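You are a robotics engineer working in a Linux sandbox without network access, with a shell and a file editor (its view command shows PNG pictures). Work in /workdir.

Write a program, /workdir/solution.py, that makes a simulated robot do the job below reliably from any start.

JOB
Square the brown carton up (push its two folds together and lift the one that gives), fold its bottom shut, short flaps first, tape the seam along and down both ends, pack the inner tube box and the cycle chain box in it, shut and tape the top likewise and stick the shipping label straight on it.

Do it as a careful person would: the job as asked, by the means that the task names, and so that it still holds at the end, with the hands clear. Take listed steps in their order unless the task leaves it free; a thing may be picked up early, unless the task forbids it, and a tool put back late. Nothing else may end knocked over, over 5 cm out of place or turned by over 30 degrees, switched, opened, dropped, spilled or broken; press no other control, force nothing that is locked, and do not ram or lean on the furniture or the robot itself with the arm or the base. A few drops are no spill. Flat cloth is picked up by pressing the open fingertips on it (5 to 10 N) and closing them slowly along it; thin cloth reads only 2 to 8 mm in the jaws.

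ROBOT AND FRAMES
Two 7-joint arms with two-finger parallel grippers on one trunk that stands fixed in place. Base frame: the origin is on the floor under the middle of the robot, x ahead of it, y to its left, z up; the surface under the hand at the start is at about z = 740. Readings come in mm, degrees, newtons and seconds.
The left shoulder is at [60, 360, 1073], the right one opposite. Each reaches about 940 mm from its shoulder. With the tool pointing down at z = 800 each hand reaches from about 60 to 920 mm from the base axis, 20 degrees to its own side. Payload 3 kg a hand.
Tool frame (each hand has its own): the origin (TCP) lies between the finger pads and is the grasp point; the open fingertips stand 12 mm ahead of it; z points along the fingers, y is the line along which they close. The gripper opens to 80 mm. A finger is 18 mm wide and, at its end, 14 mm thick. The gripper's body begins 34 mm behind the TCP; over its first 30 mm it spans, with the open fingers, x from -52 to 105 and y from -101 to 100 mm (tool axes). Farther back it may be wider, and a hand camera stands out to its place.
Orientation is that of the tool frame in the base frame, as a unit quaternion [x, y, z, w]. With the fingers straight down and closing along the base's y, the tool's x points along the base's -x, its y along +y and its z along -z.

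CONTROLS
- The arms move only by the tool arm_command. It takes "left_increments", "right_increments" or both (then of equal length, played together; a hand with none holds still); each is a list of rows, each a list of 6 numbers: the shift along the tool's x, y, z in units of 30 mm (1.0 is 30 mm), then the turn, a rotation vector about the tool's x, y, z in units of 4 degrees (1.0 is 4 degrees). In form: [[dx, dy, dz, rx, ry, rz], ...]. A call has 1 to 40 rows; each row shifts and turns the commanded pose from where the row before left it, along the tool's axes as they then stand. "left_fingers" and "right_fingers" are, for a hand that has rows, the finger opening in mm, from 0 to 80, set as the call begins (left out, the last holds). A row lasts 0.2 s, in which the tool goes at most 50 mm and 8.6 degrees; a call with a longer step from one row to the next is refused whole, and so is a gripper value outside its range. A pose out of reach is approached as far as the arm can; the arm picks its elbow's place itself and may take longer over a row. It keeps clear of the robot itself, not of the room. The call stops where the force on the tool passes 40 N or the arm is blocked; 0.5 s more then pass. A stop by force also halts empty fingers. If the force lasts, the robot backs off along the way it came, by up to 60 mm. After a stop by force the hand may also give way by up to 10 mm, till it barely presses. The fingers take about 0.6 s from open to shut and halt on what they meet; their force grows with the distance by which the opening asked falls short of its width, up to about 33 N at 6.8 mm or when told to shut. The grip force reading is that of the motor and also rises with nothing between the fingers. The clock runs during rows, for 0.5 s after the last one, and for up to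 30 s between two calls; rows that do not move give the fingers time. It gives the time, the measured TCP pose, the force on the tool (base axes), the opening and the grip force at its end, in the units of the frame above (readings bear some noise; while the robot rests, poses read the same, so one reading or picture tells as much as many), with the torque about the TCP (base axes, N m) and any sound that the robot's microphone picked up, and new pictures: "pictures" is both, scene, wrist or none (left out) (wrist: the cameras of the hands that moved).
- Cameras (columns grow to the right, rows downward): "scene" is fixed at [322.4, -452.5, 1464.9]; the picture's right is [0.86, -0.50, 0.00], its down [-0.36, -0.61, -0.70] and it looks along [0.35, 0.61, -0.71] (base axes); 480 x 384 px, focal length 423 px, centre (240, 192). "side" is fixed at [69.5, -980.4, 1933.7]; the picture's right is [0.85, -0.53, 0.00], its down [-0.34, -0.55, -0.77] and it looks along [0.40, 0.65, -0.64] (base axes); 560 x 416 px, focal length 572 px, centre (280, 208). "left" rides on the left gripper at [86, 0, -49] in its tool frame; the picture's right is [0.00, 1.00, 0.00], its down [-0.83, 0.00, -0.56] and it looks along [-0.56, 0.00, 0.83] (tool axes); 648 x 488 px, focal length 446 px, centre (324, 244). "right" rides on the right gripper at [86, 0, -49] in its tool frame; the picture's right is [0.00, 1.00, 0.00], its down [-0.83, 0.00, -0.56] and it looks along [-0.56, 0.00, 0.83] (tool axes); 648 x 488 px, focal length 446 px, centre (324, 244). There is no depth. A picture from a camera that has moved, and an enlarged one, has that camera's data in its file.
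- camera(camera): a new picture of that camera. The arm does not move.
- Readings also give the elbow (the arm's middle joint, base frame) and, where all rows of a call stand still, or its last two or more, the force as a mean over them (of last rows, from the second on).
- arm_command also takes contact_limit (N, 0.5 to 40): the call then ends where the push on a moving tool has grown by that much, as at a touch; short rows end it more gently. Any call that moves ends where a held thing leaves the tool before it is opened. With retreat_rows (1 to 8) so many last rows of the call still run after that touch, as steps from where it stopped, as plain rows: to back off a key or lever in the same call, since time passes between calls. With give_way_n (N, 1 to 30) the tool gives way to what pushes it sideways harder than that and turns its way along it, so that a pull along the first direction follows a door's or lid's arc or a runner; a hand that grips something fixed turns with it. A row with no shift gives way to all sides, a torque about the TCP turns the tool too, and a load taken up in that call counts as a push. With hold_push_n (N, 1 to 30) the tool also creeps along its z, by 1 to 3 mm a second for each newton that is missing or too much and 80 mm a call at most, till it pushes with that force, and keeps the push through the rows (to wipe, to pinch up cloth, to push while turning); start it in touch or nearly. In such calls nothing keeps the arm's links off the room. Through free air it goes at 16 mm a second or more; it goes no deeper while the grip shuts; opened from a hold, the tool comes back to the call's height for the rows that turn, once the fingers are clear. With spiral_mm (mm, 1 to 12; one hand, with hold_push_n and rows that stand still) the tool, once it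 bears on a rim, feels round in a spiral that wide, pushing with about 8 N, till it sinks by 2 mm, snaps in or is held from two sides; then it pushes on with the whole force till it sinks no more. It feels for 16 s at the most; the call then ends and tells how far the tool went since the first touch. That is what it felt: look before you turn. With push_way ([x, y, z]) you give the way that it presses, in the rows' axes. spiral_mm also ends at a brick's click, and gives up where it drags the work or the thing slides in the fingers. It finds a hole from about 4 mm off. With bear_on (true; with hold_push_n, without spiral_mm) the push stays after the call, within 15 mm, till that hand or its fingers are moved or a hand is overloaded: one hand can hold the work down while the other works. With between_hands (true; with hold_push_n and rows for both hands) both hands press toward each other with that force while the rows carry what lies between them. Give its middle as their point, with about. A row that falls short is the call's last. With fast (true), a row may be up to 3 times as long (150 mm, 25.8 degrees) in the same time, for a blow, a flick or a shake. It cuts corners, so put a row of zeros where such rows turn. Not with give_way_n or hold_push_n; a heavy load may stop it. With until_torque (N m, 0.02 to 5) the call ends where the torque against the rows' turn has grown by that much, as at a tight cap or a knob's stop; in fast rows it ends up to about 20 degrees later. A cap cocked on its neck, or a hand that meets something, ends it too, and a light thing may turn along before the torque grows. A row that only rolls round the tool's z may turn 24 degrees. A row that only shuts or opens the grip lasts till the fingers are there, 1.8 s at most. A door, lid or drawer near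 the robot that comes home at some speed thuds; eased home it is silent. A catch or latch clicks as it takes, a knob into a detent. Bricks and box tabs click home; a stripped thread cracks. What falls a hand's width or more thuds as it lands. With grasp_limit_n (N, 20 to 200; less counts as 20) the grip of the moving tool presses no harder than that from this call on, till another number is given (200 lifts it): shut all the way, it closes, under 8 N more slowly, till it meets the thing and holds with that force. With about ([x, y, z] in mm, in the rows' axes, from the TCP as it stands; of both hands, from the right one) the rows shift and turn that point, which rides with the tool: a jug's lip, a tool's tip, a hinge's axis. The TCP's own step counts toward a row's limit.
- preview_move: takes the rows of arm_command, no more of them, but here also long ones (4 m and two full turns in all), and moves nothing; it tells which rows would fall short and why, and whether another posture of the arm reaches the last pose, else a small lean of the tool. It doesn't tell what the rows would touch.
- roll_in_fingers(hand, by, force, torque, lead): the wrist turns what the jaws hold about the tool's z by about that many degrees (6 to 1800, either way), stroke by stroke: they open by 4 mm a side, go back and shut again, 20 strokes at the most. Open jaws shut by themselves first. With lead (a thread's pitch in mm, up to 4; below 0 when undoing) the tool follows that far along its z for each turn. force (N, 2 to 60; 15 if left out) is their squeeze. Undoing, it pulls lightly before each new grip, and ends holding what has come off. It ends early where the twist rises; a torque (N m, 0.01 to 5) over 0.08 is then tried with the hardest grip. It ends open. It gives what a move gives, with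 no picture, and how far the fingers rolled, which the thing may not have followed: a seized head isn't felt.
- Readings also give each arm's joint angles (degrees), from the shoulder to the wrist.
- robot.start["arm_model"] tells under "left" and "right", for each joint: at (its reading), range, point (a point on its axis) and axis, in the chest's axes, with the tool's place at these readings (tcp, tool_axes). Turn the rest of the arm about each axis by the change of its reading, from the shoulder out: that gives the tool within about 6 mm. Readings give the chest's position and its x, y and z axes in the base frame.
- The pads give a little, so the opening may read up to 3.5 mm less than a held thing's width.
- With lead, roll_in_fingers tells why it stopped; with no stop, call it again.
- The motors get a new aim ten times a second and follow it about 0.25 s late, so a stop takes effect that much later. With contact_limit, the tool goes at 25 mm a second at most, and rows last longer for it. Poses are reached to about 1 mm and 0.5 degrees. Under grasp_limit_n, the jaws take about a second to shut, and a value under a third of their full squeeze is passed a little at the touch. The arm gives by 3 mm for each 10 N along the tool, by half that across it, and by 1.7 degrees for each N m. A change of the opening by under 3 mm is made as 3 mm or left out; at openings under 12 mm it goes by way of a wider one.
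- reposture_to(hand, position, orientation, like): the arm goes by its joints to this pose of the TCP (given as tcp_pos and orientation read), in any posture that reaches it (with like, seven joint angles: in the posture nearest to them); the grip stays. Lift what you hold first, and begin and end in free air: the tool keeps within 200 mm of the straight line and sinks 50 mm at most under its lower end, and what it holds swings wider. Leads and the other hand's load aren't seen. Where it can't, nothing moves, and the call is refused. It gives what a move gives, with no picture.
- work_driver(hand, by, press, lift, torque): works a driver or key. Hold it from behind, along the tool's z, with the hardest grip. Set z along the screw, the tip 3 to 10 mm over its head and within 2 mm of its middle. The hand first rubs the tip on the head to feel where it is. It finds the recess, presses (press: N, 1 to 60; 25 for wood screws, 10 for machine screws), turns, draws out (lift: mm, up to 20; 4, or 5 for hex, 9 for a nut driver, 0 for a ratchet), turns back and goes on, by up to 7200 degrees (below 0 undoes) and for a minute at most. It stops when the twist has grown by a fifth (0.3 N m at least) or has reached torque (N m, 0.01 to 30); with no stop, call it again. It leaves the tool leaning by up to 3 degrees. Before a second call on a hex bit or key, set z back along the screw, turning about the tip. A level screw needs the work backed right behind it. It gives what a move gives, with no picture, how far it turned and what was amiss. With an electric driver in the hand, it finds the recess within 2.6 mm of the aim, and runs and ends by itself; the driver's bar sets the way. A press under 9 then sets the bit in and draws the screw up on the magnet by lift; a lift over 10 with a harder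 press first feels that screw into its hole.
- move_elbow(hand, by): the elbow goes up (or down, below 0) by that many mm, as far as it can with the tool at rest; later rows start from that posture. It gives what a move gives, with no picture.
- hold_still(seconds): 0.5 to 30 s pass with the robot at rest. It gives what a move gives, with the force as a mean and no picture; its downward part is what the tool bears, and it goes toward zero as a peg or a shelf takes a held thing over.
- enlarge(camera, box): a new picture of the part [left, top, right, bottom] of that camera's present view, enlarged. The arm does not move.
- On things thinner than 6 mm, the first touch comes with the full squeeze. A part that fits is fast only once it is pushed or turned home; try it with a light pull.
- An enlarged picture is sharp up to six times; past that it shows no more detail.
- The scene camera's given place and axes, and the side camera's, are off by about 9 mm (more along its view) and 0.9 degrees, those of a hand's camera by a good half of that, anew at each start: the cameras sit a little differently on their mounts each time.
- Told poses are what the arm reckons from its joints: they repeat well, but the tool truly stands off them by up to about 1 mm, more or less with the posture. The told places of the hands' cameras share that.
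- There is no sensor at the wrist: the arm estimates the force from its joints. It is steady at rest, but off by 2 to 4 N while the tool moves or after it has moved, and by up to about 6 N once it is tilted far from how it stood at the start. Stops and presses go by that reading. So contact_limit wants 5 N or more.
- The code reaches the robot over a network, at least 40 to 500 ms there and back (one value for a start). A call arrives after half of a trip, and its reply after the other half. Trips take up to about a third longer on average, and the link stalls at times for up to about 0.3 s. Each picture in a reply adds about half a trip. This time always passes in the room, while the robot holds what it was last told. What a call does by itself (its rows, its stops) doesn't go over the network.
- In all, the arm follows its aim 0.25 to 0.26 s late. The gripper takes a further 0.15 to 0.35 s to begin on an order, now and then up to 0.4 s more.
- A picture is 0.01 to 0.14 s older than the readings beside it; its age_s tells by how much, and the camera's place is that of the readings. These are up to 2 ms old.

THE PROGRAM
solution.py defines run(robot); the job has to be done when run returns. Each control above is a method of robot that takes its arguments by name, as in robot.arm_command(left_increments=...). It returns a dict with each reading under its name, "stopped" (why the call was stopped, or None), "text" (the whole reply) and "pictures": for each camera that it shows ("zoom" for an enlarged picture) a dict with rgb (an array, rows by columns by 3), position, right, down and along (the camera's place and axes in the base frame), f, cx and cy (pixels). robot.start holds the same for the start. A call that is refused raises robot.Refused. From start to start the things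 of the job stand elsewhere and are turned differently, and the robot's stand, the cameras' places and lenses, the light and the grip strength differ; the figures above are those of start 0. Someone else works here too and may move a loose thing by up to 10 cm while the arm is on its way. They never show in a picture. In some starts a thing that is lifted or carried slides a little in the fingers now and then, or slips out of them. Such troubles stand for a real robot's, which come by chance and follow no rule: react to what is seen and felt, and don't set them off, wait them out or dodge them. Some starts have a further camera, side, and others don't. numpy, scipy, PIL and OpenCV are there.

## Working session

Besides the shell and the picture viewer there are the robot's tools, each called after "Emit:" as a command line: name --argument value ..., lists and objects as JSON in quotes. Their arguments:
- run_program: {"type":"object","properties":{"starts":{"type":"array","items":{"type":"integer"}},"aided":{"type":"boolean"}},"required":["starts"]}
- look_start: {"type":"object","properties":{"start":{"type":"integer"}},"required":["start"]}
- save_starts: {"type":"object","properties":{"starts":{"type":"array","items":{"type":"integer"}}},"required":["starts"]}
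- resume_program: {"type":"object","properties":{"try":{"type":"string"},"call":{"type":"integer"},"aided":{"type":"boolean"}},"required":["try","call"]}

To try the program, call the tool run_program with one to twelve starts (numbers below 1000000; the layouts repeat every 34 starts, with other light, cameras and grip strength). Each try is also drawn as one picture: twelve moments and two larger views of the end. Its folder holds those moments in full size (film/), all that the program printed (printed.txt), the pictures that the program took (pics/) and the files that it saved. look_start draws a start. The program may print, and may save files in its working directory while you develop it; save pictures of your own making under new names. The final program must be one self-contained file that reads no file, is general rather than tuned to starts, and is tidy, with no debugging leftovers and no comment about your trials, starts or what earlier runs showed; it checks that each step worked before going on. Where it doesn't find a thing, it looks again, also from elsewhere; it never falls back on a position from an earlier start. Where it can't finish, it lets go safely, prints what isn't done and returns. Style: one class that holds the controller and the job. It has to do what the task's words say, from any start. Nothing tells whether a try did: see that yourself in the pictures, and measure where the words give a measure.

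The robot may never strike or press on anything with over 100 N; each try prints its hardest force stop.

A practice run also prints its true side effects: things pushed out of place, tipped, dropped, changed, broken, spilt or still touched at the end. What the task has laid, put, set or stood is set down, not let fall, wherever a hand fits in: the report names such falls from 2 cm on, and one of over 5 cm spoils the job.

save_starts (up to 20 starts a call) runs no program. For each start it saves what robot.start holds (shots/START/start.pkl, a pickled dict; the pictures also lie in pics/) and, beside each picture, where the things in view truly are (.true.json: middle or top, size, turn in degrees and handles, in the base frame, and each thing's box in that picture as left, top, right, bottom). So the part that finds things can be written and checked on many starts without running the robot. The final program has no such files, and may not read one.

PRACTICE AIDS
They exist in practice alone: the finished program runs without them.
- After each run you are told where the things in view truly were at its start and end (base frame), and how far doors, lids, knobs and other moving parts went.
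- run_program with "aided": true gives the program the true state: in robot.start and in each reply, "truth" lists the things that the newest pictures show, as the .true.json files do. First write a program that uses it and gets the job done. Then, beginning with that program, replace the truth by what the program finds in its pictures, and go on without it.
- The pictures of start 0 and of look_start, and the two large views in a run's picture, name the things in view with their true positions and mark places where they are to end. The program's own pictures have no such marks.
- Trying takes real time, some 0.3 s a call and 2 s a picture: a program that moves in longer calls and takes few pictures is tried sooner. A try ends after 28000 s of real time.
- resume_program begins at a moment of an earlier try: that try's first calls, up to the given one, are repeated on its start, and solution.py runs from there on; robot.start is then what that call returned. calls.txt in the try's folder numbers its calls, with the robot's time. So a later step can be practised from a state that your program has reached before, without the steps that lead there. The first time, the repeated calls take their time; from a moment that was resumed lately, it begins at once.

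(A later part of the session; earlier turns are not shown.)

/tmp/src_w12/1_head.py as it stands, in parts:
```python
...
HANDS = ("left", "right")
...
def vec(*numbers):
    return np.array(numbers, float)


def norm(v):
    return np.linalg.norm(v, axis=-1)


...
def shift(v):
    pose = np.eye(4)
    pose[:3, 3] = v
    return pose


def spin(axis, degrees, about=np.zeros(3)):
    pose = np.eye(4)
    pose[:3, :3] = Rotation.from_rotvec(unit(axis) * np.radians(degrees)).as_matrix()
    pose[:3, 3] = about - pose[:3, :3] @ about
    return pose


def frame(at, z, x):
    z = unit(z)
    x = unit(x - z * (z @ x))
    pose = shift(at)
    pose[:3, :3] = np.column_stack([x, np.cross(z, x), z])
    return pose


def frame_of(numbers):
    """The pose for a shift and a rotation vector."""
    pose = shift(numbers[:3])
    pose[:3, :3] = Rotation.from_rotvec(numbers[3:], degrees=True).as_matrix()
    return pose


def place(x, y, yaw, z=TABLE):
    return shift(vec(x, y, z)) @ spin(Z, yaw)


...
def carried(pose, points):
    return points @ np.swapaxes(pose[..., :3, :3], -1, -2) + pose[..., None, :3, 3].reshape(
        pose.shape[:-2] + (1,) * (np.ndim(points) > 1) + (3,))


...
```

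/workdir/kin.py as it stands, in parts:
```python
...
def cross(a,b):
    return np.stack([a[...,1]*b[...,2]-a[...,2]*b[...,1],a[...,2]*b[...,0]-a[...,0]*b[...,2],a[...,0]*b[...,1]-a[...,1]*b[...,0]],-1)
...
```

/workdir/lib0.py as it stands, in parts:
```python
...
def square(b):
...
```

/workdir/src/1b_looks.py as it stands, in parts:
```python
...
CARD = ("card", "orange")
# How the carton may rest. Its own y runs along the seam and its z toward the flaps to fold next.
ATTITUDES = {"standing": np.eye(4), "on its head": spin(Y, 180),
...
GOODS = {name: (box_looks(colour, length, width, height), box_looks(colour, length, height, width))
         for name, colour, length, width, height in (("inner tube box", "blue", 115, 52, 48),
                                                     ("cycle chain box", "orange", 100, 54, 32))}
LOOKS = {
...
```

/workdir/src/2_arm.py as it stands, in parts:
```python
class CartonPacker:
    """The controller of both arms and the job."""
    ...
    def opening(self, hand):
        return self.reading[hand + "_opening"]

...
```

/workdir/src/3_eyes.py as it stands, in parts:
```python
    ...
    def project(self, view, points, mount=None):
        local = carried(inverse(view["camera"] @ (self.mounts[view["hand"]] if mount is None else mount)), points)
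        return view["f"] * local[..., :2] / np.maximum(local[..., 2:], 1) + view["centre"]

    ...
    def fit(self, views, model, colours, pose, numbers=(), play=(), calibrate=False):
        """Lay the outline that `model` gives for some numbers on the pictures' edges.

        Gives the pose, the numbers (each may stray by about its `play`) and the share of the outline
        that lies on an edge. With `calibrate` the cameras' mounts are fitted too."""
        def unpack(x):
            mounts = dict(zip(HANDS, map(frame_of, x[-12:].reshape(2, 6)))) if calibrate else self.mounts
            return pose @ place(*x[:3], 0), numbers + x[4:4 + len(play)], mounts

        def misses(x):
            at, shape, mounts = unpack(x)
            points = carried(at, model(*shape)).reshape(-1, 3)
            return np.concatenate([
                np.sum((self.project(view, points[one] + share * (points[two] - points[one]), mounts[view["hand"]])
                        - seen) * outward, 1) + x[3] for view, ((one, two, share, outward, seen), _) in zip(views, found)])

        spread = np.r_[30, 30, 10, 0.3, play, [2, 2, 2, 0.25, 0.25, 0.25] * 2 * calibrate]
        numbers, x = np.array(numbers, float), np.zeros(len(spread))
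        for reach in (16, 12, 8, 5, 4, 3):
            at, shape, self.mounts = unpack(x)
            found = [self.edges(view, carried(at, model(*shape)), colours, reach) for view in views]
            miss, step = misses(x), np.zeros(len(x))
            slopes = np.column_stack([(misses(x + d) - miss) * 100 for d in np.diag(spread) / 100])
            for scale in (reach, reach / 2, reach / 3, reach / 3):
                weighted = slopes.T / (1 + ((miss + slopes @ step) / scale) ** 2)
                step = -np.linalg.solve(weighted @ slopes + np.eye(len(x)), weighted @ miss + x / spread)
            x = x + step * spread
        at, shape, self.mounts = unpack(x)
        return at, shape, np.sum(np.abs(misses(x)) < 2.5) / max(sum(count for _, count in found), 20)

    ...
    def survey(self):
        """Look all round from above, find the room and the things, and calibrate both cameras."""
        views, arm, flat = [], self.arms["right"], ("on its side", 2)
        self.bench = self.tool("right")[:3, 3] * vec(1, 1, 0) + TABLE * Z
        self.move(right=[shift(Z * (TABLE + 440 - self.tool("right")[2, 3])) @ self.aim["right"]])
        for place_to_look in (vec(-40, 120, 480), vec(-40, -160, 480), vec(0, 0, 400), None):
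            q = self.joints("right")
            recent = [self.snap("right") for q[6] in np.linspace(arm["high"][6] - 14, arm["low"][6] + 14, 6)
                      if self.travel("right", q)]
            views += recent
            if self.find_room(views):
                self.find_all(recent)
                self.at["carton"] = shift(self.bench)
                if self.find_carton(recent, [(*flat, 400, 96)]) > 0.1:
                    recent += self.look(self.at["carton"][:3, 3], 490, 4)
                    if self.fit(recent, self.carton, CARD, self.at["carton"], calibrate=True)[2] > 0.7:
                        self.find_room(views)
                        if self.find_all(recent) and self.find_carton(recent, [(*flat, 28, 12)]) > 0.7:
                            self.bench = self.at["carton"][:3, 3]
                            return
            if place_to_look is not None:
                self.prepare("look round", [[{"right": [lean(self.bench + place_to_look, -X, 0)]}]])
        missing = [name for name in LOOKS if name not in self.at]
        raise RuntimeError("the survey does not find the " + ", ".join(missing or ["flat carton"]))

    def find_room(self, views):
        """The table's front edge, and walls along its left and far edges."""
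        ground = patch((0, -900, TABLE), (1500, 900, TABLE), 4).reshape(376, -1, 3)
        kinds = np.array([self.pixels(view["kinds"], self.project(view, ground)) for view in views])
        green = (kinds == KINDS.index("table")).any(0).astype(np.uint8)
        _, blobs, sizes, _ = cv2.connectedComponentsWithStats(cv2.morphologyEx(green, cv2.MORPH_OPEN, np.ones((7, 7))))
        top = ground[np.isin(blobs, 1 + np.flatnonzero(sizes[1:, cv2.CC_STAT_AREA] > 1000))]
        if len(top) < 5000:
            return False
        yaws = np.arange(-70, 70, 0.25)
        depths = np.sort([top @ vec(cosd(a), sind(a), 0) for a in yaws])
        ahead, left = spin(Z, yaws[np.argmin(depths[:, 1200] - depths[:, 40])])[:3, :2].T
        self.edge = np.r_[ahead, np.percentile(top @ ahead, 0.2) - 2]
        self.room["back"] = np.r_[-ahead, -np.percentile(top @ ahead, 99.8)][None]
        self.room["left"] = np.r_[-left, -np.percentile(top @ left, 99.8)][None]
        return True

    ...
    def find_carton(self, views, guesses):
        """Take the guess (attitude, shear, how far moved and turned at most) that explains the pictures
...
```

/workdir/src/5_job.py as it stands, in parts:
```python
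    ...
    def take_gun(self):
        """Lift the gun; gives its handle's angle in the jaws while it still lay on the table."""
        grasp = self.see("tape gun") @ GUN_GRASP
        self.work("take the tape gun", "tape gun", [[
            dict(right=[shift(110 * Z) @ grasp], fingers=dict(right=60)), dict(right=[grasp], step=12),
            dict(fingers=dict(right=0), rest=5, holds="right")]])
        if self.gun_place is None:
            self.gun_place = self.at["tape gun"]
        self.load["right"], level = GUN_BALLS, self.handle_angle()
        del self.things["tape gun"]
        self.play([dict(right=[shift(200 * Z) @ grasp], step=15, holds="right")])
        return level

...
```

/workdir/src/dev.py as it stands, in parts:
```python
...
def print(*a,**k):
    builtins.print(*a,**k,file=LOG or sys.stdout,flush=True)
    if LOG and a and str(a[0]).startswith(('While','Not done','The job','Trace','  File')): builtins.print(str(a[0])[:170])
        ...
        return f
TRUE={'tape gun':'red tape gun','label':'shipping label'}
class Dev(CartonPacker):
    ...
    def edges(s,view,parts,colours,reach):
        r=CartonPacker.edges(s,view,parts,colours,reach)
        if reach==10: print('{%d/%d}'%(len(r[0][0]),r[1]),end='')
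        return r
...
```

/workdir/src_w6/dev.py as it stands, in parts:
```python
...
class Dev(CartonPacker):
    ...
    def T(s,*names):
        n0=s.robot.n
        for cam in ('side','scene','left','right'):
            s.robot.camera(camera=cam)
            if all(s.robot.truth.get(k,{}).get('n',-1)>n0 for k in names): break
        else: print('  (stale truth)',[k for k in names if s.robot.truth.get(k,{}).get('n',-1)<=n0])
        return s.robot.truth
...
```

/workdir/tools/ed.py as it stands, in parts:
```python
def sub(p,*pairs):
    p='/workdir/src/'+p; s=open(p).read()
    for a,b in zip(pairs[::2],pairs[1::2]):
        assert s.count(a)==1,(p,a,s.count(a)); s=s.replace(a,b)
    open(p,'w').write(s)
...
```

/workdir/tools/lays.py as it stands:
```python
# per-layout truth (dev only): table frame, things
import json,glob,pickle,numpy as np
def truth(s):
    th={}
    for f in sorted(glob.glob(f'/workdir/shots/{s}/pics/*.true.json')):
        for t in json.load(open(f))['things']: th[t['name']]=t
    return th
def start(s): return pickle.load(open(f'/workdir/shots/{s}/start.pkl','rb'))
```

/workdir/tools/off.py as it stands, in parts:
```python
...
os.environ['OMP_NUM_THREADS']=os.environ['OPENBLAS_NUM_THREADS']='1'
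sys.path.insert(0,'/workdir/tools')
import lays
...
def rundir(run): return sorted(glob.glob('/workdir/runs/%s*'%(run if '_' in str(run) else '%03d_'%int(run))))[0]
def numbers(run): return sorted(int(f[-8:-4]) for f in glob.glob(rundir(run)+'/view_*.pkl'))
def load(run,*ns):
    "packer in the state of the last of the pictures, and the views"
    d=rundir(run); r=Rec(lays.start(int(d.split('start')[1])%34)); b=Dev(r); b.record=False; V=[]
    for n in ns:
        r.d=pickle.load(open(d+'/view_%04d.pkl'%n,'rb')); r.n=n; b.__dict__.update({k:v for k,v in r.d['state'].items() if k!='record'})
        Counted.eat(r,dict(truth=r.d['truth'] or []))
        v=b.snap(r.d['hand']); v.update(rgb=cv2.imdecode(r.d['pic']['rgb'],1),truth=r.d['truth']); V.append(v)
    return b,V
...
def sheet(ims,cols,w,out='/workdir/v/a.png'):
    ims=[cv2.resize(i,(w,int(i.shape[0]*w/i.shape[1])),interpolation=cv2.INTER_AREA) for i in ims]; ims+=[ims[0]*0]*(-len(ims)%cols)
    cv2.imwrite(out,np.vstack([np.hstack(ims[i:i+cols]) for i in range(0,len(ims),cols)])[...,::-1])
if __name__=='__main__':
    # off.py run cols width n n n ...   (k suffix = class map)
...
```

View /workdir/v/a.png

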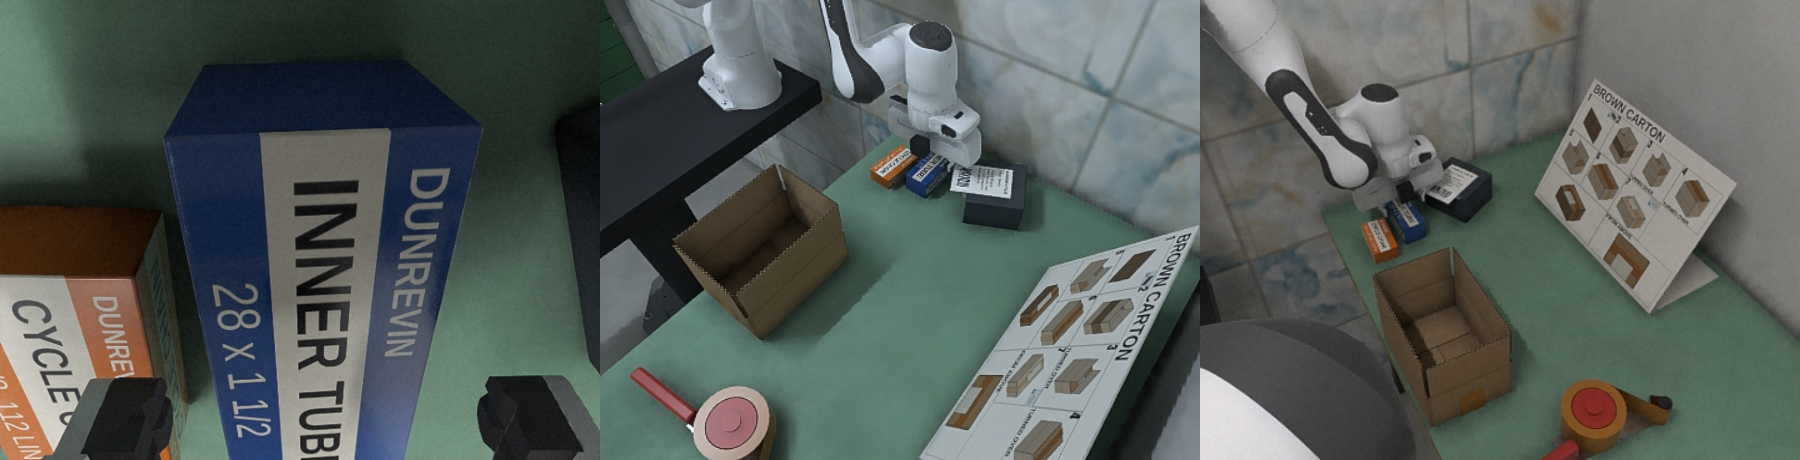

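```bash
cd /workdir
cat > tools/truemount.py <<'E'
# true camera mounts from recorded views + truth, against the calibrated ones
import sys; sys.path.insert(0,'/workdir/tools')
from off import *
from scipy.optimize import least_squares
def six(T): return np.r_[T[:3,3],Rotation.from_matrix(T[:3,:3]).as_rotvec(degrees=True)]
def true_mounts(run,limit=400):
    ns=[n for n in numbers(run) if n<limit]; b,V=load(run,*ns); cal=dict(b.mounts); out={}
    for hand in HANDS:
        items=[]
        for v in V:
            if v['hand']!=hand: continue
            for t in v['truth'] or []:
                name={'red tape gun':'tape gun','shipping label':'label'}.get(t['name'],t['name'])
                if name not in LOOKS or name=='leaflet': continue
                z={'label':815,'tape gun':769,'inner tube box':764,'cycle chain box':756}[name]
                if abs(t['centre'][2]-z)>0.6 or t.get('tilt',0): continue
                items.append((v,carried(place(*t['centre'][:2],t['yaw']),LOOKS[name]['outline']),LOOKS[name]['colours']))
        x=np.r_[six(cal[hand]),0]
        for reach in (12,8,5,4):
            b.mounts=dict(cal,**{hand:frame_of(x[:6])})
            F=[(v,P.reshape(-1,3),CartonPacker.edges(b,v,P,c,reach)[0]) for v,P,c in items]
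            def res(x): return np.concatenate([np.sum((b.project(v,P[a]+s*(P[c]-P[a]),frame_of(x[:6]))-seen)*o,1)+x[6] for v,P,(a,c,s,o,seen) in F])
            r=least_squares(res,x,loss='cauchy',f_scale=reach/3); x=r.x
        out[hand]=x[:6]
        print(run,hand,'n',len(r.fun),'med %.2f'%np.median(np.abs(r.fun)),'true',np.array2string(x[:3],precision=1),np.array2string(x[3:6],precision=2),'| cal-true',np.array2string(six(cal[hand])[:3]-x[:3],precision=1),np.array2string(six(cal[hand])[3:]-x[3:6],precision=2))
    return out
if __name__=='__main__':
    os.makedirs('/workdir/mounts',exist_ok=True)
    for run in sys.argv[1:]: pickle.dump(true_mounts(run),open('/workdir/mounts/%s.pkl'%run,'wb'))
E
nproc; ls -d runs/09[0189]_* runs/089_* | grep -v 099 | xargs -n1 basename | xargs -P 6 -n1 python3 tools/truemount.py 2>&1 | sort | cut -c1-170
```

```text
2
089_start24 left n 442 med 0.96 true [-1.8 -0.6 -0.8] [-0.3  -0.28  0.45] | cal-true [1.  2.2 1. ] [ 0.19  0.11 -0.12]
089_start24 right n 1258 med 0.91 true [3.8 2.  6.8] [-0.23 -0.08  0.38] | cal-true [-3.  -2.9  0.2] [-0.32  0.24  0.04]
089_start35 left n 1606 med 0.95 true [3.2 2.3 1.4] [ 0.21  0.1  -0.11] | cal-true [-3.  -3.4 -0.1] [-0.43  0.1  -0.2 ]
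089_start35 right n 2201 med 0.58 true [ 2.2 -3.  -4.8] [-1.45 -0.38 -0.15] | cal-true [-0.4  2.9  0.7] [ 0.36  0.06 -0.02]
089_start38 left n 2372 med 0.66 true [0.9 1.  6.3] [ 0.26  0.56 -0.34] | cal-true [-1.2 -2.1 -0.5] [-0.34  0.19 -0.2 ]
089_start38 right n 1082 med 0.62 true [-11.1   1.   -6.8] [-0.41 -0.17  0.61] | cal-true [ 3.8  3.4 -0.1] [ 0.16 -0.25 -0.19]
089_start46 left n 2149 med 0.52 true [ 5.1  4.  -9.1] [ 0.16  0.45 -0.14] | cal-true [-0.9 -3.3  0.2] [-0.34  0.04  0.35]
089_start46 right n 1906 med 0.60 true [1.  3.4 8.4] [-0.61 -0.46  0.04] | cal-true [ 1.9 -3.7  0.2] [-0.36 -0.26  0.2 ]
089_start51 left n 1782 med 0.90 true [ 2.  -1.7  0.7] [ 0.45 -0.24 -0.12] | cal-true [ 0.5  2.3 -0.8] [-0.03 -0.13  0.02]
089_start51 right n 2632 med 0.92 true [-9.7 -7.3 -1.3] [-0.41  0.17  0.26] | cal-true [-0.2  1.3 -1.6] [-0.04  0.02 -0.26]
089_start61 left n 211 med 0.49 true [-3.1 -1.2 -2.4] [-0.18 -0.05  0.07] | cal-true [-4.4 -3.8  0.3] [-0.28  0.27  0.29]
089_start61 right n 775 med 0.55 true [-4.7  2.7  0.7] [-0.29 -0.05 -0.44] | cal-true [ 0.2 -7.2  0.3] [-0.74  0.09 -0.24]
090_start24 left n 2229 med 0.65 true [-0.6  0.2 -0.1] [-0.32 -0.28  0.19] | cal-true [ 0.3  1.7 -0. ] [0.22 0.06 0.14]
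090_start24 right n 3032 med 1.35 true [ 1.  -0.   6.7] [-0.4   0.09  0.52] | cal-true [-0.7 -1.8  0.2] [-0.25  0.09 -0.05]
090_start51 left n 2732 med 0.84 true [3.7 1.2 1.7] [ 0.67 -0.31 -0.2 ] | cal-true [-1.2 -1.9 -2.7] [-0.38 -0.01 -0.04]
090_start51 right n 1645 med 0.53 true [-9.6 -6.6 -0.7] [-0.37  0.13  0.12] | cal-true [ 0.5  3.7 -2.6] [ 0.2   0.   -0.18]
090_start61 left n 1692 med 0.57 true [-2.8 -0.8 -3.2] [-0.17 -0.13  0.  ] | cal-true [-3.6 -4.  -0.2] [-0.34  0.25  0.16]
090_start61 right n 1857 med 0.64 true [-4.3  2.   2. ] [-0.38 -0.08 -0.49] | cal-true [ 0.3 -4.1 -1.2] [-0.42  0.05 -0.15]
090_start63 left n 2112 med 0.63 true [ 0.8 -0.6 -0.3] [ 0.01  0.08 -0.12] | cal-true [-4.3 -7.5 -0.2] [-0.66  0.23  0.59]
090_start63 right n 1873 med 0.58 true [ 3.6 -5.2 -0.1] [-0.31 -0.43  0.64] | cal-true [-0.8 -4.7  0.2] [-0.5   0.13 -0.05]
091_start24 left n 1993 med 0.67 true [-1.  -0.2  0.2] [-0.34 -0.23  0.25] | cal-true [0.7 1.8 0.1] [ 0.21 -0.03  0.09]
091_start24 right n 1977 med 0.70 true [ 1.1 -0.   6.4] [-0.4   0.09  0.58] | cal-true [-0.3 -1.7  0.4] [-0.23  0.04 -0.1 ]
091_start54 left n 2430 med 0.78 true [ 1.3 -1.2 -2.4] [-0.22 -0.16  0.2 ] | cal-true [-2.5  0.5  0.7] [0.01 0.11 0.27]
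091_start54 right n 1404 med 0.75 true [-8.9 -1.2  8.7] [-0.36  0.22 -0.33] | cal-true [-2.1  0.3 -2.1] [0.04 0.14 0.07]
091_start56 left n 1743 med 0.91 true [ 0.2  3.  -0.5] [0.18 0.18 0.51] | cal-true [ 1.7 -1.1 -1.7] [-0.09 -0.08  0.14]
091_start56 right n 1715 med 0.55 true [-2.4 -7.4  8.1] [-0.29 -0.04 -0.14] | cal-true [ 2.8  2.  -1.3] [ 0.05 -0.24  0.05]
091_start57 left n 2347 med 0.81 true [ 3.7  1.6 -0.4] [-0.21  0.23  0.44] | cal-true [-0.1 -1.2 -4.6] [-0.32  0.   -0.46]
091_start57 right n 2029 med 0.79 true [-0.1 -2.3 -2.2] [-0.28 -0.44 -0.09] | cal-true [ 0.9  2.8 -3. ] [ 0.13 -0.04 -0.13]
091_start59 left n 1866 med 0.87 true [-6.6  5.3 -5.4] [0.7  0.05 0.01] | cal-true [ 3.2 -6.6 -4.2] [-1.01 -0.23 -0.88]
091_start59 right n 1382 med 0.66 true [ 0.3 -4.1  6. ] [-0.12  0.25 -0.24] | cal-true [-0.4  5.5 -4.7] [0.27 0.04 0.1 ]
091_start95 left n 1182 med 0.56 true [3.6 3.  9.4] [ 0.04 -0.25 -0.29] | cal-true [-6.3  2.  -1.6] [0.12 0.63 0.96]
091_start95 right n 2107 med 0.67 true [ -6.4   0.  -12.9] [-0.61 -0.56 -0.14] | cal-true [-3.4 -3.3 -5.2] [-0.58  0.31 -0.15]
098_start104 left n 2131 med 0.82 true [ 4.1 -6.8 -7.8] [ 0.15 -0.14 -0.07] | cal-true [ 0.1 -7.  -5.9] [-1.2  -0.06  1.29]
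098_start104 right n 1693 med 0.53 true [-3.5 -5.4  7.8] [ 0.07 -0.07 -0.48] | cal-true [ 1.5  3.3 -8.2] [-0.13 -0.21  0.19]
098_start110 left n 1894 med 0.74 true [2.3 0.9 2.3] [ 0.7  -0.49  0.03] | cal-true [ 3.5 -5.9 -6.9] [-1.14 -0.27 -0.77]
098_start110 right n 1618 med 0.84 true [-2.2 -8.7 -3.5] [-0.13 -0.09 -0.11] | cal-true [ 2.1 14.2 -3.7] [ 1.1  -0.15  0.03]
098_start113 left n 2127 med 0.77 true [-2.8 -2.6 -5.7] [0.15 0.57 0.36] | cal-true [ 3.6 -4.6 -2.7] [-0.76 -0.4   0.18]
098_start113 right n 1619 med 0.59 true [-3.9 -5.3 16. ] [-0.22  0.67  0.15] | cal-true [ 0.8  3.3 -3. ] [ 0.08 -0.12  0.13]
098_start117 left n 2577 med 0.75 true [-2.4  1.6 -6.2] [ 0.11 -0.24  0.17] | cal-true [ 1.7 -0.9 -5.9] [-0.7  -0.26 -0.3 ]
098_start117 right n 1502 med 0.57 true [ -4.6  -4.9 -13.7] [-0.18 -0.17 -0.18] | cal-true [ 0.2 13.1 -0.1] [ 1.09 -0.16  0.26]
098_start142 left n 2191 med 0.81 true [ 0.1 -3.1 -4.7] [ 0.89 -0.16 -0.2 ] | cal-true [ 1.4 -0.  -0.3] [ 0.06 -0.11  0.48]
098_start142 right n 1546 med 0.56 true [-3.5  0.4 10.1] [ 0.15 -0.18 -0.87] | cal-true [ 0.8 -5.7 -2.4] [-0.72 -0.17  0.33]
098_start146 left n 3713 med 1.10 true [-4.6 -1.7  6.4] [-0.79  0.05 -0.07] | cal-true [-6.9  2.3 -1.5] [0.41 0.72 1.06]
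098_start146 right n 2245 med 0.73 true [-0.5 -2.9  7.9] [-0.18  0.14 -0.29] | cal-true [ 1.8 -4.6 -3.5] [-0.57 -0.2   0.16]
098_start149 left n 1994 med 0.77 true [0.9 0.2 4. ] [ 0.52 -0.44  0.17] | cal-true [-2.9 -1.7 -0.3] [-0.17  0.25 -0.24]
098_start149 right n 1504 med 0.77 true [-0.1 -2.9 -0.9] [-0.75  0.58  0.15] | cal-true [-0.7  1.1 -1.2] [ 0.12  0.19 -0.21]
098_start152 left n 1365 med 0.87 true [-6.6 -4.   7.1] [-0.23  0.11 -0.1 ] | cal-true [ 0.5  0.6 -0.3] [-0.1   0.06 -0.26]
098_start152 right n 2128 med 1.28 true [ 4.6 -6.5  0.1] [-0.12  0.15 -0.05] | cal-true [ 1.2  5.9 -0.1] [ 0.41  0.01 -0.1 ]
```

```bash
cd /workdir; python3 - <<'E'
import sys; sys.path.insert(0,'/workdir/tools')
from off import *
ims=[]
for run,n in (('098_start117',4),('098_start117',23),('098_start110',7),('098_start146',10)):
    b,V=load(run,n); v=V[0]; print(v['hand'],v['f'],b.opening(v['hand']))
    ims.append(cv2.resize(v['rgb'][330:488,90:560],None,fx=2,fy=2,interpolation=cv2.INTER_CUBIC))
sheet(ims,2,940)
E
```

```text
right 446.3 80.0
left 446.3 80.0
right 446.3 80.0
right 446.3 80.0
```

View /workdir/v/a.png

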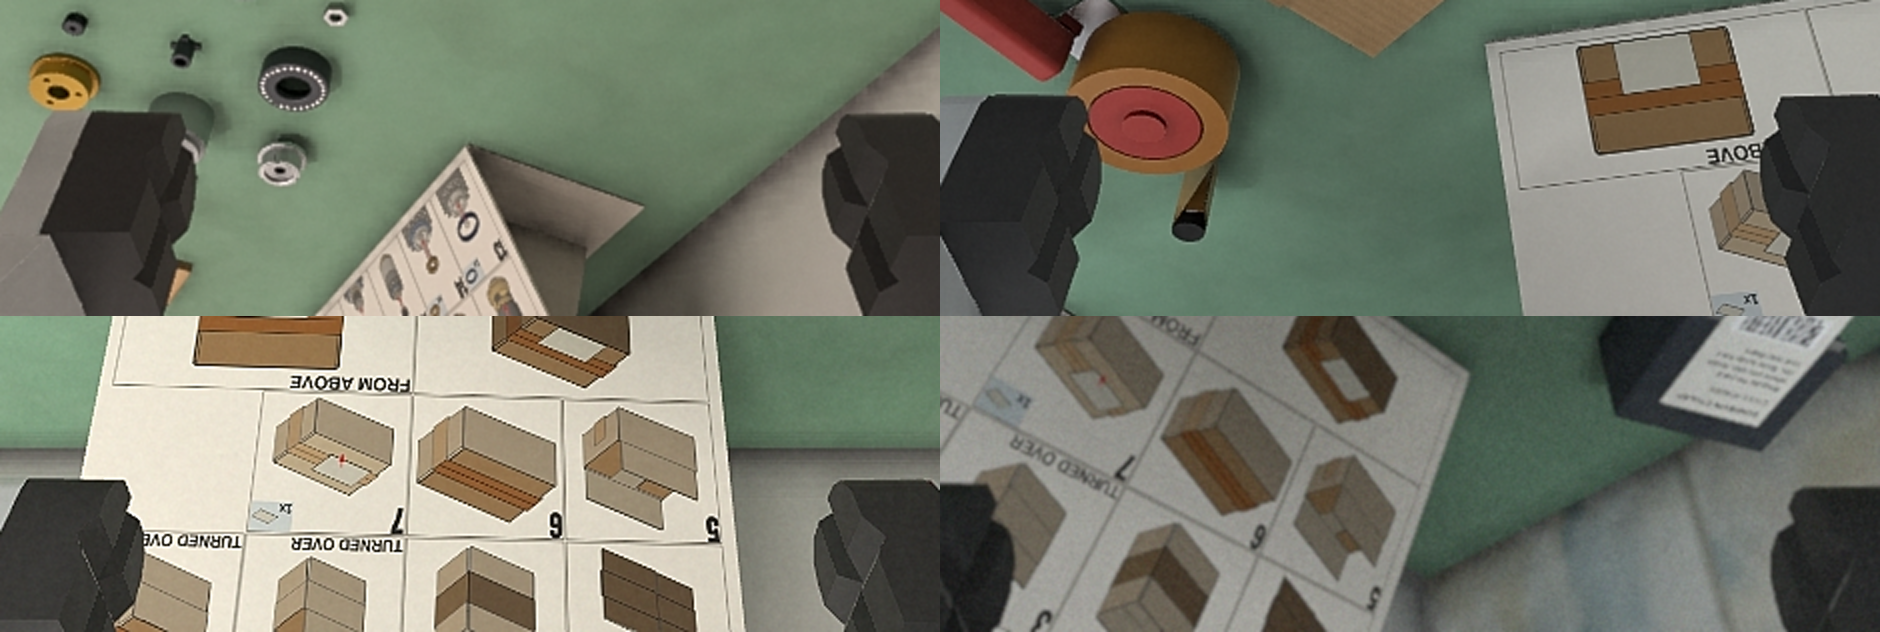

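```bash
cd /workdir; cat > tools/fing.py <<'E'
import sys; sys.path.insert(0,'/workdir/tools')
from off import *
rows=[];ims=[]
seen=set()
for f in sorted(glob.glob('/workdir/mounts/*.pkl'))[::-1]:
    run=os.path.basename(f)[:-4]; st=run.split('start')[1]
    if st in seen: continue
    seen.add(st)
    first=min(int(x.split('_')[-1][:-4]) for x in glob.glob(rundir(run)+'/ck_*.pkl'))
    b,V=load(run,*[n for n in numbers(run) if n<=first]); true=pickle.load(open(f,'rb'))
    for hand in HANDS:
        own=[v for v in V if v['hand']==hand]
        L=np.max([v['light'] for v in own],0)
        rows.append((run,hand,true[hand],L,own[0]['f'],own[0]['centre'],len(own)))
        im=cv2.cvtColor(np.uint8(np.clip(L[330:]*200,0,255)),cv2.COLOR_GRAY2RGB); im[L[330:]<0.55,0]=160
        cv2.putText(im,st+hand[0],(250,120),0,1.2,(0,0,255),3); ims.append(im)
pickle.dump(rows,open('/workdir/mounts/rows.dat','wb'))
sheet(ims,5,324)
E
python3 tools/fing.py
```

```text
(no output)
```

View /workdir/v/a.png

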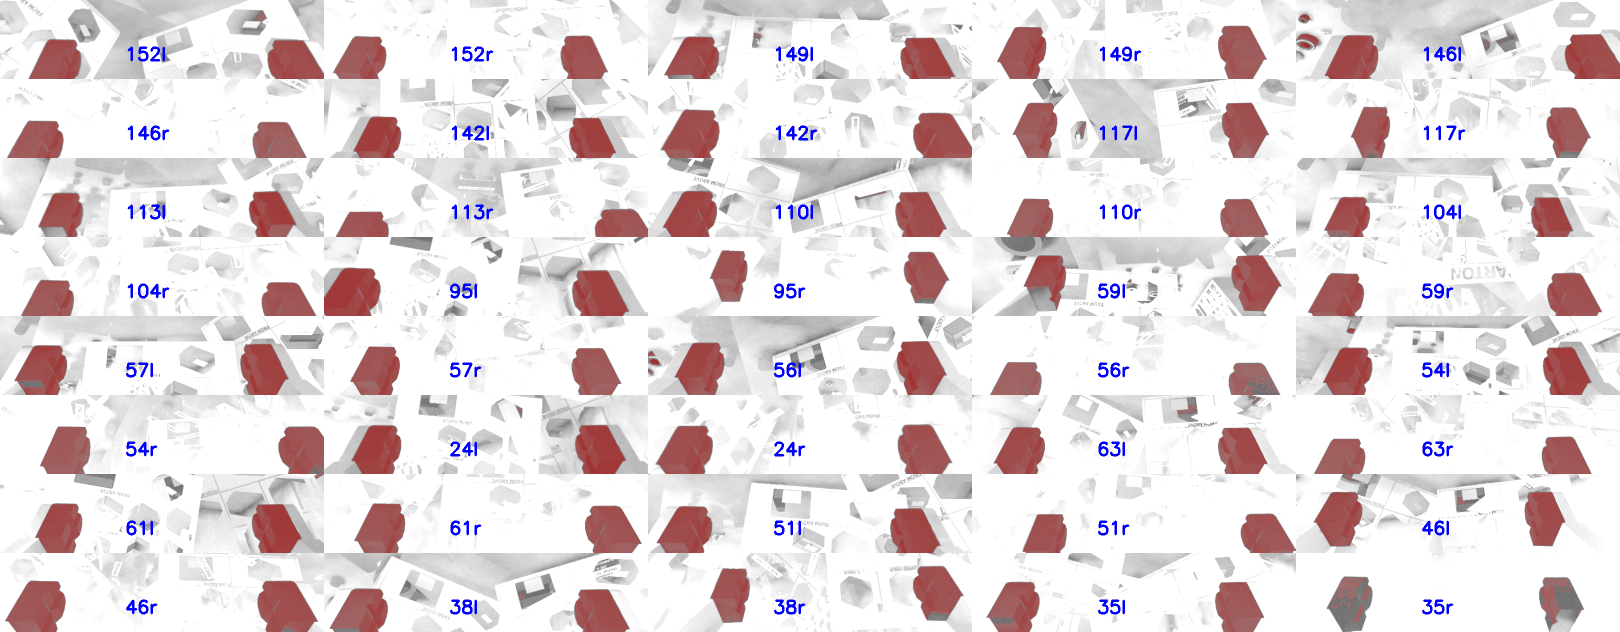

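```bash
cd /workdir; cat > tools/fing2.py <<'E'
import pickle,numpy as np,cv2
from scipy.spatial.transform import Rotation
from scipy.optimize import least_squares
np.set_printoptions(precision=2,suppress=True,linewidth=170)
rows=pickle.load(open('/workdir/mounts/rows.dat','rb'))
cam=np.eye(4); z=np.array([-.56,0,.83]); z/=np.linalg.norm(z); x=np.array([0,1.,0]); cam[:3,:3]=np.column_stack([x,np.cross(z,x),z]); cam[:3,3]=[86,0,-49]
D=[]
for run,hand,true,L,f,c,n in rows:
    band=L[330:]; dark=cv2.morphologyEx(np.uint8(band<0.5*np.median(band)),cv2.MORPH_OPEN,np.ones((7,7)))
    _,_,st,_=cv2.connectedComponentsWithStats(dark); st=st[1:]; st=st[np.argsort(-st[:,4])[:2]]; st=st[np.argsort(st[:,0])]
    D.append((true,np.array([st[0,0]+st[0,2]-.5-c[0],st[1,0]-.5-c[0],st[0,1]+329.5-c[1],st[1,1]+329.5-c[1]]),f,run[4:]+hand[0],st[:,4]))
def pred(p,t,f):
    M=np.eye(4); M[:3,:3]=Rotation.from_rotvec(t[3:],degrees=True).as_matrix(); M[:3,3]=t[:3]
    I=np.linalg.inv(M)
    P=np.array([[-p[0],36,p[1]],[p[0],36,p[1]],[-46,p[2],p[3]],[46,p[2],p[3]]])@I[:3,:3].T+I[:3,3]
    return f*np.r_[P[:2,0]/P[:2,2],P[2:,1]/P[2:,2]]
r=least_squares(lambda p:np.concatenate([pred(p,t,f)-o for t,o,f,*_ in D]),[38,92,30,94],loss='soft_l1',f_scale=3); print(r.x)
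E=r.fun.reshape(-1,4)
for d,e in zip(D,E): print(d[3],d[4],d[1],'mid %.1f sep %.1f row %.1f roll %.1f'%((e[0]+e[1])/2,e[1]-e[0],(e[2]+e[3])/2,e[3]-e[2]))
O=np.array([d[1] for d in D]); print('mean obs',O.mean(0),'mean 1/sep',1/np.mean(1/(O[:,1]-O[:,0])),'mean true',np.mean([d[0] for d in D],0),'sd',np.std([d[0] for d in D],0))
E
python3 tools/fing2.py; python3 - <<'E'
import json; print(json.load(open('/workdir/start0/pics/000_left.json')))
E
```

```text
[ 40.91 104.07  42.85 129.88]
start152l [6141 6708] [-163.  212.  166.  167.] mid 4.3 sep 1.0 row 1.7 roll -0.6
start152r [6749 6159] [-200.  150.  159.  158.] mid 3.8 sep 1.1 row 10.3 roll 0.9
start149l [6476 6683] [-183.  182.  160.  162.] mid 0.8 sep 1.3 row -5.2 roll -2.1
start149r [7542 7522] [-176.  169.  140.  138.] mid -0.9 sep 1.3 row 10.7 roll 0.1
start146l [6990 7878] [-160.  215.  157.  155.] mid -7.3 sep -3.1 row -2.0 roll 2.3
start146r [6360 5981] [-198.  182.  170.  172.] mid 8.0 sep -0.9 row -5.1 roll -0.6
start142l [5943 5723] [-170.  167.  162.  164.] mid 2.1 sep 0.5 row -2.8 roll -0.6
start142r [8384 8356] [-182.  207.  148.  154.] mid 3.4 sep 0.2 row 8.9 roll -0.4
start117l [6949 7263] [-154.  177.  134.  134.] mid 1.0 sep 0.3 row 2.2 roll -0.5
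start117r [5815 6238] [-137.  178.  142.  143.] mid -2.2 sep -5.1 row 4.4 roll 0.2
start113l [4995 6281] [-159.  175.  157.  153.] mid -0.8 sep -1.3 row -4.1 roll 1.1
start113r [4292 4935] [-195.  219.  194.  189.] mid 2.0 sep -0.6 row -5.1 roll 2.3
start110l [7338 6870] [-187.  172.  153.  155.] mid 1.9 sep 1.3 row -1.2 roll -1.2
start110r [5386 5495] [-162.  173.  168.  168.] mid 4.0 sep 4.1 row 3.2 roll 0.8
start104l [5447 5050] [-177.  147.  165.  165.] mid -0.1 sep 2.6 row -2.8 roll 0.6
start104r [5783 5666] [-177.  200.  173.  177.] mid 4.0 sep 2.4 row 2.1 roll -1.0
start95l [8767 7781] [-212.  173.  148.  153.] mid 4.1 sep 0.5 row -2.5 roll -2.8
start95r [5574 6544] [-126.  188.  113.  116.] mid -2.1 sep -2.4 row 14.3 roll -1.5
start59l [4858 7649] [-137.  196.  124.  123.] mid -3.1 sep 1.7 row 6.3 roll 0.9
start59r [7076 7037] [-189.  179.  159.  158.] mid 0.6 sep 4.0 row 9.5 roll 1.9
start57l [7115 7263] [-191.  158.  145.  142.] mid -0.5 sep 0.3 row -3.7 roll 0.2
start57r [7159 6994] [-173.  172.  147.  150.] mid 4.5 sep -2.1 row 1.5 roll -1.7
start56l [7581 7686] [-172.  175.  140.  137.] mid -2.7 sep 2.6 row -0.4 roll -0.1
start56r [5243 5154] [-185.  190.  179.  180.] mid 8.6 sep 4.7 row 2.1 roll -0.1
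start54l [6901 6836] [-172.  171.  150.  149.] mid -2.9 sep -0.6 row -2.9 roll 0.2
start54r [7298 7522] [-144.  233.  150.  150.] mid -6.2 sep 4.6 row 9.2 roll 1.5
start24l [7172 7350] [-170.  179.  147.  147.] mid 2.3 sep 1.9 row -1.8 roll -1.0
start24r [8147 7937] [-195.  176.  148.  146.] mid 5.6 sep 1.9 row 4.5 roll -1.6
start63l [7119 6873] [-179.  169.  151.  152.] mid 0.4 sep 1.8 row -2.4 roll -0.5
start63r [5505 5640] [-186.  168.  174.  170.] mid -0.4 sep -4.4 row -9.8 roll 1.3
start61l [6857 7179] [-160.  181.  145.  147.] mid 2.2 sep -0.7 row -1.2 roll -1.8
start61r [7561 7982] [-162.  198.  145.  150.] mid 0.2 sep -2.9 row -8.0 roll -2.1
start51l [7618 6747] [-196.  161.  151.  155.] mid 3.5 sep 1.0 row -2.4 roll -2.3
start51r [5321 6442] [-135.  214.  167.  166.] mid 0.6 sep -1.5 row -0.9 roll 0.1
start46l [7337 6382] [-192.  134.  122.  122.] mid 4.5 sep -2.8 row 4.1 roll 0.1
start46r [9083 9167] [-194.  192.  142.  142.] mid 0.6 sep -5.6 row -2.3 roll 0.6
start38l [7023 6988] [-197.  177.  158.  159.] mid 0.1 sep 0.1 row -5.3 roll -0.2
start38r [6188 7344] [-121.  207.  118.  113.] mid 4.6 sep 0.8 row 17.2 roll 2.1
start35l [7792 7257] [-190.  163.  144.  145.] mid -1.8 sep 3.3 row -1.9 roll -0.6
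start35r [7132 6048] [-171.  163.  133.  135.] mid -2.0 sep -1.6 row 5.3 roll -0.6
mean obs [-173.22  181.05  151.2   151.53] mean 1/sep 352.9217643633587 mean true [-1.13 -1.42  0.72 -0.1  -0.03 -0.02] sd [4.03 3.43 6.56 0.44 0.31 0.31]
{'position': [283.4, 415.6, 1134.2], 'right': [0.0, 1.0, 0.0008], 'down': [0.8278, -0.0005, 0.5611], 'along': [0.5611, 0.0007, -0.8278], 'f': 446.3, 'cx': 324.0, 'cy': 244.0, 'age_s': 0.088}
```

```bash
cd /workdir; grep -n "frame_of" src/*.py tools/*.py | cut -c1-140; cp -r src /tmp/src_w13; python3 - <<'E'
import sys; sys.path.insert(0,'tools')
from ed import *
sub('1_head.py','''def frame_of(numbers):
    """The pose for a shift and a rotation vector."""
    pose = shift(numbers[:3])
    pose[:3, :3] = Rotation.from_rotvec(numbers[3:], degrees=True).as_matrix()
    return pose


''','')
sub('1b_looks.py','''# How the carton may rest.''','''# The middle of the fingertips' near edges, and that of their far edges, in a hand camera's frame.
NEAR_TIPS, FAR_TIPS = np.array([[0, 29.7, 94], [0, 44.6, 104]])
# How the carton may rest.''')
sub('3_eyes.py','''With `calibrate` the cameras' mounts are fitted too."""
        def unpack(x):
            mounts = dict(zip(HANDS, map(frame_of, x[-12:].reshape(2, 6)))) if calibrate else self.mounts
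            return pose @ place(*x[:3], 0), numbers + x[4:4 + len(play)], mounts
''','''With `calibrate` each camera is also turned about its fingertips to suit."""
        def unpack(x):
            turns = zip(HANDS, x[4 + len(play):].reshape(-1, 3))
            turned = {hand: spin(turn, norm(turn), NEAR_TIPS) @ first[hand] for hand, turn in turns}
            return pose @ place(*x[:3], 0), numbers + x[4:4 + len(play)], turned or first
''','''        spread = np.r_[30, 30, 10, 0.3, play, [2, 2, 2, 0.25, 0.25, 0.25] * 2 * calibrate]
        numbers, x = np.array(numbers, float), np.zeros(len(spread))
''','''        spread = np.r_[30, 30, 10, 0.3, play, [0.3] * 6 * calibrate]
        numbers, first, x = np.array(numbers, float), self.mounts, np.zeros(len(spread))
''','''            views += recent
            if self.find_room(views):
''','''            views += recent
            self.place_cameras(views)
            if self.find_room(views):
''','''490, 4)
                    if self.fit(''','''490, 4)
                    self.place_cameras(recent)
                    if self.fit(''','''    def find_room(self, views):''','''    def place_cameras(self, views):
        """Shift each camera's place to suit its own open fingertips, which stay dark in all its pictures."""
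        for hand, view in {view["hand"]: view for view in views}.items():
            band = np.max([view["light"][330:] for view in views if view["hand"] == hand], 0)
            dark = cv2.morphologyEx(np.uint8(band < np.median(band) / 2), cv2.MORPH_OPEN, np.ones((7, 7)))
            blobs = [blob for blob in cv2.connectedComponentsWithStats(dark)[2][1:].tolist() if blob[4] > 2500]
            if len(blobs) == 2 and abs(blobs[0][1] - blobs[1][1]) < 12:
                (left, top, width, *_), (right, other_top, *_) = sorted(blobs)
                x, y = (vec(left + width + right - 1, top + other_top + 659) / 2 - view["centre"]) / view["f"]
                nearer = FAR_TIPS[2] - 82 * view["f"] / (right - left - width)
                self.mounts[hand] = shift(vec(
                    x * (nearer - FAR_TIPS[2]), NEAR_TIPS[1] + y * (nearer - NEAR_TIPS[2]), nearer))

    def find_room(self, views):''')
E
sed -i 's/^def six(T)/def frame_of(x):\n    T=shift(x[:3]); T[:3,:3]=Rotation.from_rotvec(x[3:],degrees=True).as_matrix(); return T\ndef six(T)/' tools/truemount.py
cat > tools/recal.py <<'E'
import sys; sys.path.insert(0,'/workdir/tools')
from truemount import *
seen=set(); ALL=[]
for f in sorted(glob.glob('/workdir/mounts/*.pkl'))[::-1]:
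    run=os.path.basename(f)[:-4]; st=run.split('start')[1]
    if st in seen: continue
    seen.add(st); true=pickle.load(open(f,'rb'))
    first=min(int(x.split('_')[-1][:-4]) for x in glob.glob(rundir(run)+'/ck_*.pkl'))
    ns=[n for n in numbers(run) if n<=first][-10:]
    b,V=load(run,*ns); old=pickle.load(open(rundir(run)+'/ck_%d.pkl'%first,'rb'))[1]['mounts']
    b.mounts=dict.fromkeys(HANDS,np.eye(4)); b.attitude,b.shear,b.flaps='on its side',2.0,np.zeros(4)
    b.place_cameras(V); b.at['carton']=shift(b.bench); CartonPacker.find_carton(b,V[:6],[('on its side',2,400,96)]); sh0=b.shear
    if os.environ.get('FLAT'): b.shear=2.; b.flaps*=0
    q=b.fit(V,b.carton,CARD,b.at['carton'],calibrate=True)[2]; q2=CartonPacker.find_carton(b,V,[('on its side',2,28,12)])
    o='%s sh0 %.1f q %.2f %.2f sh %.1f'%(st,sh0,q,q2,b.shear)
    for h in HANDS:
        P=np.array([[0,0,d] for d in (150,300,500)],float); T=frame_of(true[h])
        e=[norm(carried(m[h],P)-carried(T,P)) for m in (old,b.mounts)]; ALL.append(e); o+=' | %s old %s new %s'%(h[0],e[0],e[1])
    print(o)
print(np.sqrt(np.mean(np.square(ALL),0)),np.max(ALL,0))
E
python3 tools/recal.py
```

```text
src/1_head.py:84:def frame_of(numbers):
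src/3_eyes.py:138:            mounts = dict(zip(HANDS, map(frame_of, x[-12:].reshape(2, 6)))) if calibrate else self.mounts
tools/truemount.py:20:            b.mounts=dict(cal,**{hand:frame_of(x[:6])})
tools/truemount.py:22:            def res(x): return np.concatenate([np.sum((b.project(v,P[a]+s*(P[c]-P[a]),frame_of(x[:6]))-seen)*o,1)+x[6]
152 sh0 -2.3 q 0.80 0.95 sh 1.3 | l old [1.1 1.4 1.8] new [1.6 2.  2.7] | r old [5.  4.  2.7] new [2.6 2.5 2.4]
149 sh0 -0.3 q 0.94 0.97 sh 0.8 | l old [2.6 1.8 0.8] new [2.2 1.8 1.4] | r old [1.5 1.3 1.6] new [1.5 1.3 2. ]
146 sh0 -1.5 q 0.86 0.98 sh 1.1 | l old [5.4 3.5 2.1] new [1.2 1.2 1.5] | r old [4.8 3.9 3.5] new [1.7 1.  0.9]
142 sh0 5.8 q 0.84 0.93 sh 3.9 | l old [1.2 1.  0.8] new [0.9 1.5 4.6] | r old [4.5 3.1 2.6] new [1.5 1.8 2.5]
117 sh0 1.9 q 0.98 0.98 sh 2.1 | l old [6.1 6.6 7.9] new [1.6 0.7 0.9] | r old [10.3  7.4  3.8] new [1.6 1.6 1.7]
113 sh0 0.2 q 0.93 0.95 sh 1.4 | l old [4.5 3.1 3.4] new [1.8 1.4 0.7] | r old [4.3 4.2 4. ] new [1.2 1.  0.8]
110 sh0 1.5 q 0.99 1.00 sh 1.6 | l old [8.  7.2 8.1] new [1.6 0.9 0.8] | r old [12.   9.3  6. ] new [2.  2.  1.9]
104 sh0 3.2 q 0.93 0.98 sh 2.0 | l old [7.1 6.  7. ] new [1.3 1.  2.1] | r old [9.  9.2 9.4] new [1.6 1.6 1.6]
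95 sh0 0.5 q 0.96 0.98 sh 1.4 | l old [5.2 3.6 2. ] new [1.9 1.4 1. ] | r old [6.1 5.5 5.6] new [1.4 1.  0.6]
59 sh0 2.5 q 0.97 0.97 sh 2.0 | l old [6.3 4.8 4.8] new [1.7 0.5 2.2] | r old [6.7 6.2 5.7] new [2.3 2.2 2.1]
57 sh0 0.3 q 0.94 0.98 sh 1.3 | l old [4.6 4.6 4.9] new [2.5 1.9 1.1] | r old [4.  3.8 3.5] new [1.  1.1 1.3]
56 sh0 0.2 q 0.96 0.99 sh 1.2 | l old [2.4 2.2 2. ] new [2.6 2.4 2.7] | r old [3.2 2.7 2.2] new [2.7 2.3 1.9]
54 sh0 0.7 q 0.94 0.93 sh 1.2 | l old [2.4 2.1 1.7] new [1.8 1.4 1.5] | r old [2.7 2.5 2.3] new [2.2 1.9 1.7]
24 sh0 0.1 q 0.99 0.98 sh 1.0 | l old [1.4 0.9 0.5] new [1.9 1.6 1.5] | r old [1.2 0.6 0.4] new [1.3 1.2 1.1]
63 sh0 -0.3 q 0.91 0.94 sh 1.3 | l old [6.9 5.1 2.9] new [2.2 2.4 3.1] | r old [3.4 2.1 0.4] new [1.8 1.4 1.2]
61 sh0 0.6 q 0.93 0.96 sh 1.4 | l old [4.3 3.2 1.8] new [1.7 1.9 2.6] | r old [3.2 2.3 1.5] new [2.9 2.3 2. ]
51 sh0 0.3 q 0.95 0.96 sh 1.0 | l old [3.1 3.  3.3] new [2.2 1.9 1.6] | r old [4.1 3.7 3.3] new [0.2 0.5 1.1]
46 sh0 2.1 q 0.99 0.99 sh 2.0 | l old [2.6 1.7 0.7] new [2.2 1.3 1.1] | r old [3.  1.9 0.8] new [1.8 1.5 1.2]
38 sh0 2.7 q 0.99 1.00 sh 2.2 | l old [1.5 0.7 1.1] new [1.6 0.5 1.3] | r old [4.3 3.6 2.6] new [2.  2.3 2.8]
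35 sh0 0.9 q 0.99 0.98 sh 1.6 | l old [3.5 2.7 2.1] new [2.6 2.  2.3] | r old [2.1 1.3 0.8] new [0.6 0.4 0.7]
[[5.  4.2 3.8]
 [1.9 1.6 1.9]] [[12.   9.3  9.4]
 [ 2.9  2.5  4.6]]
```

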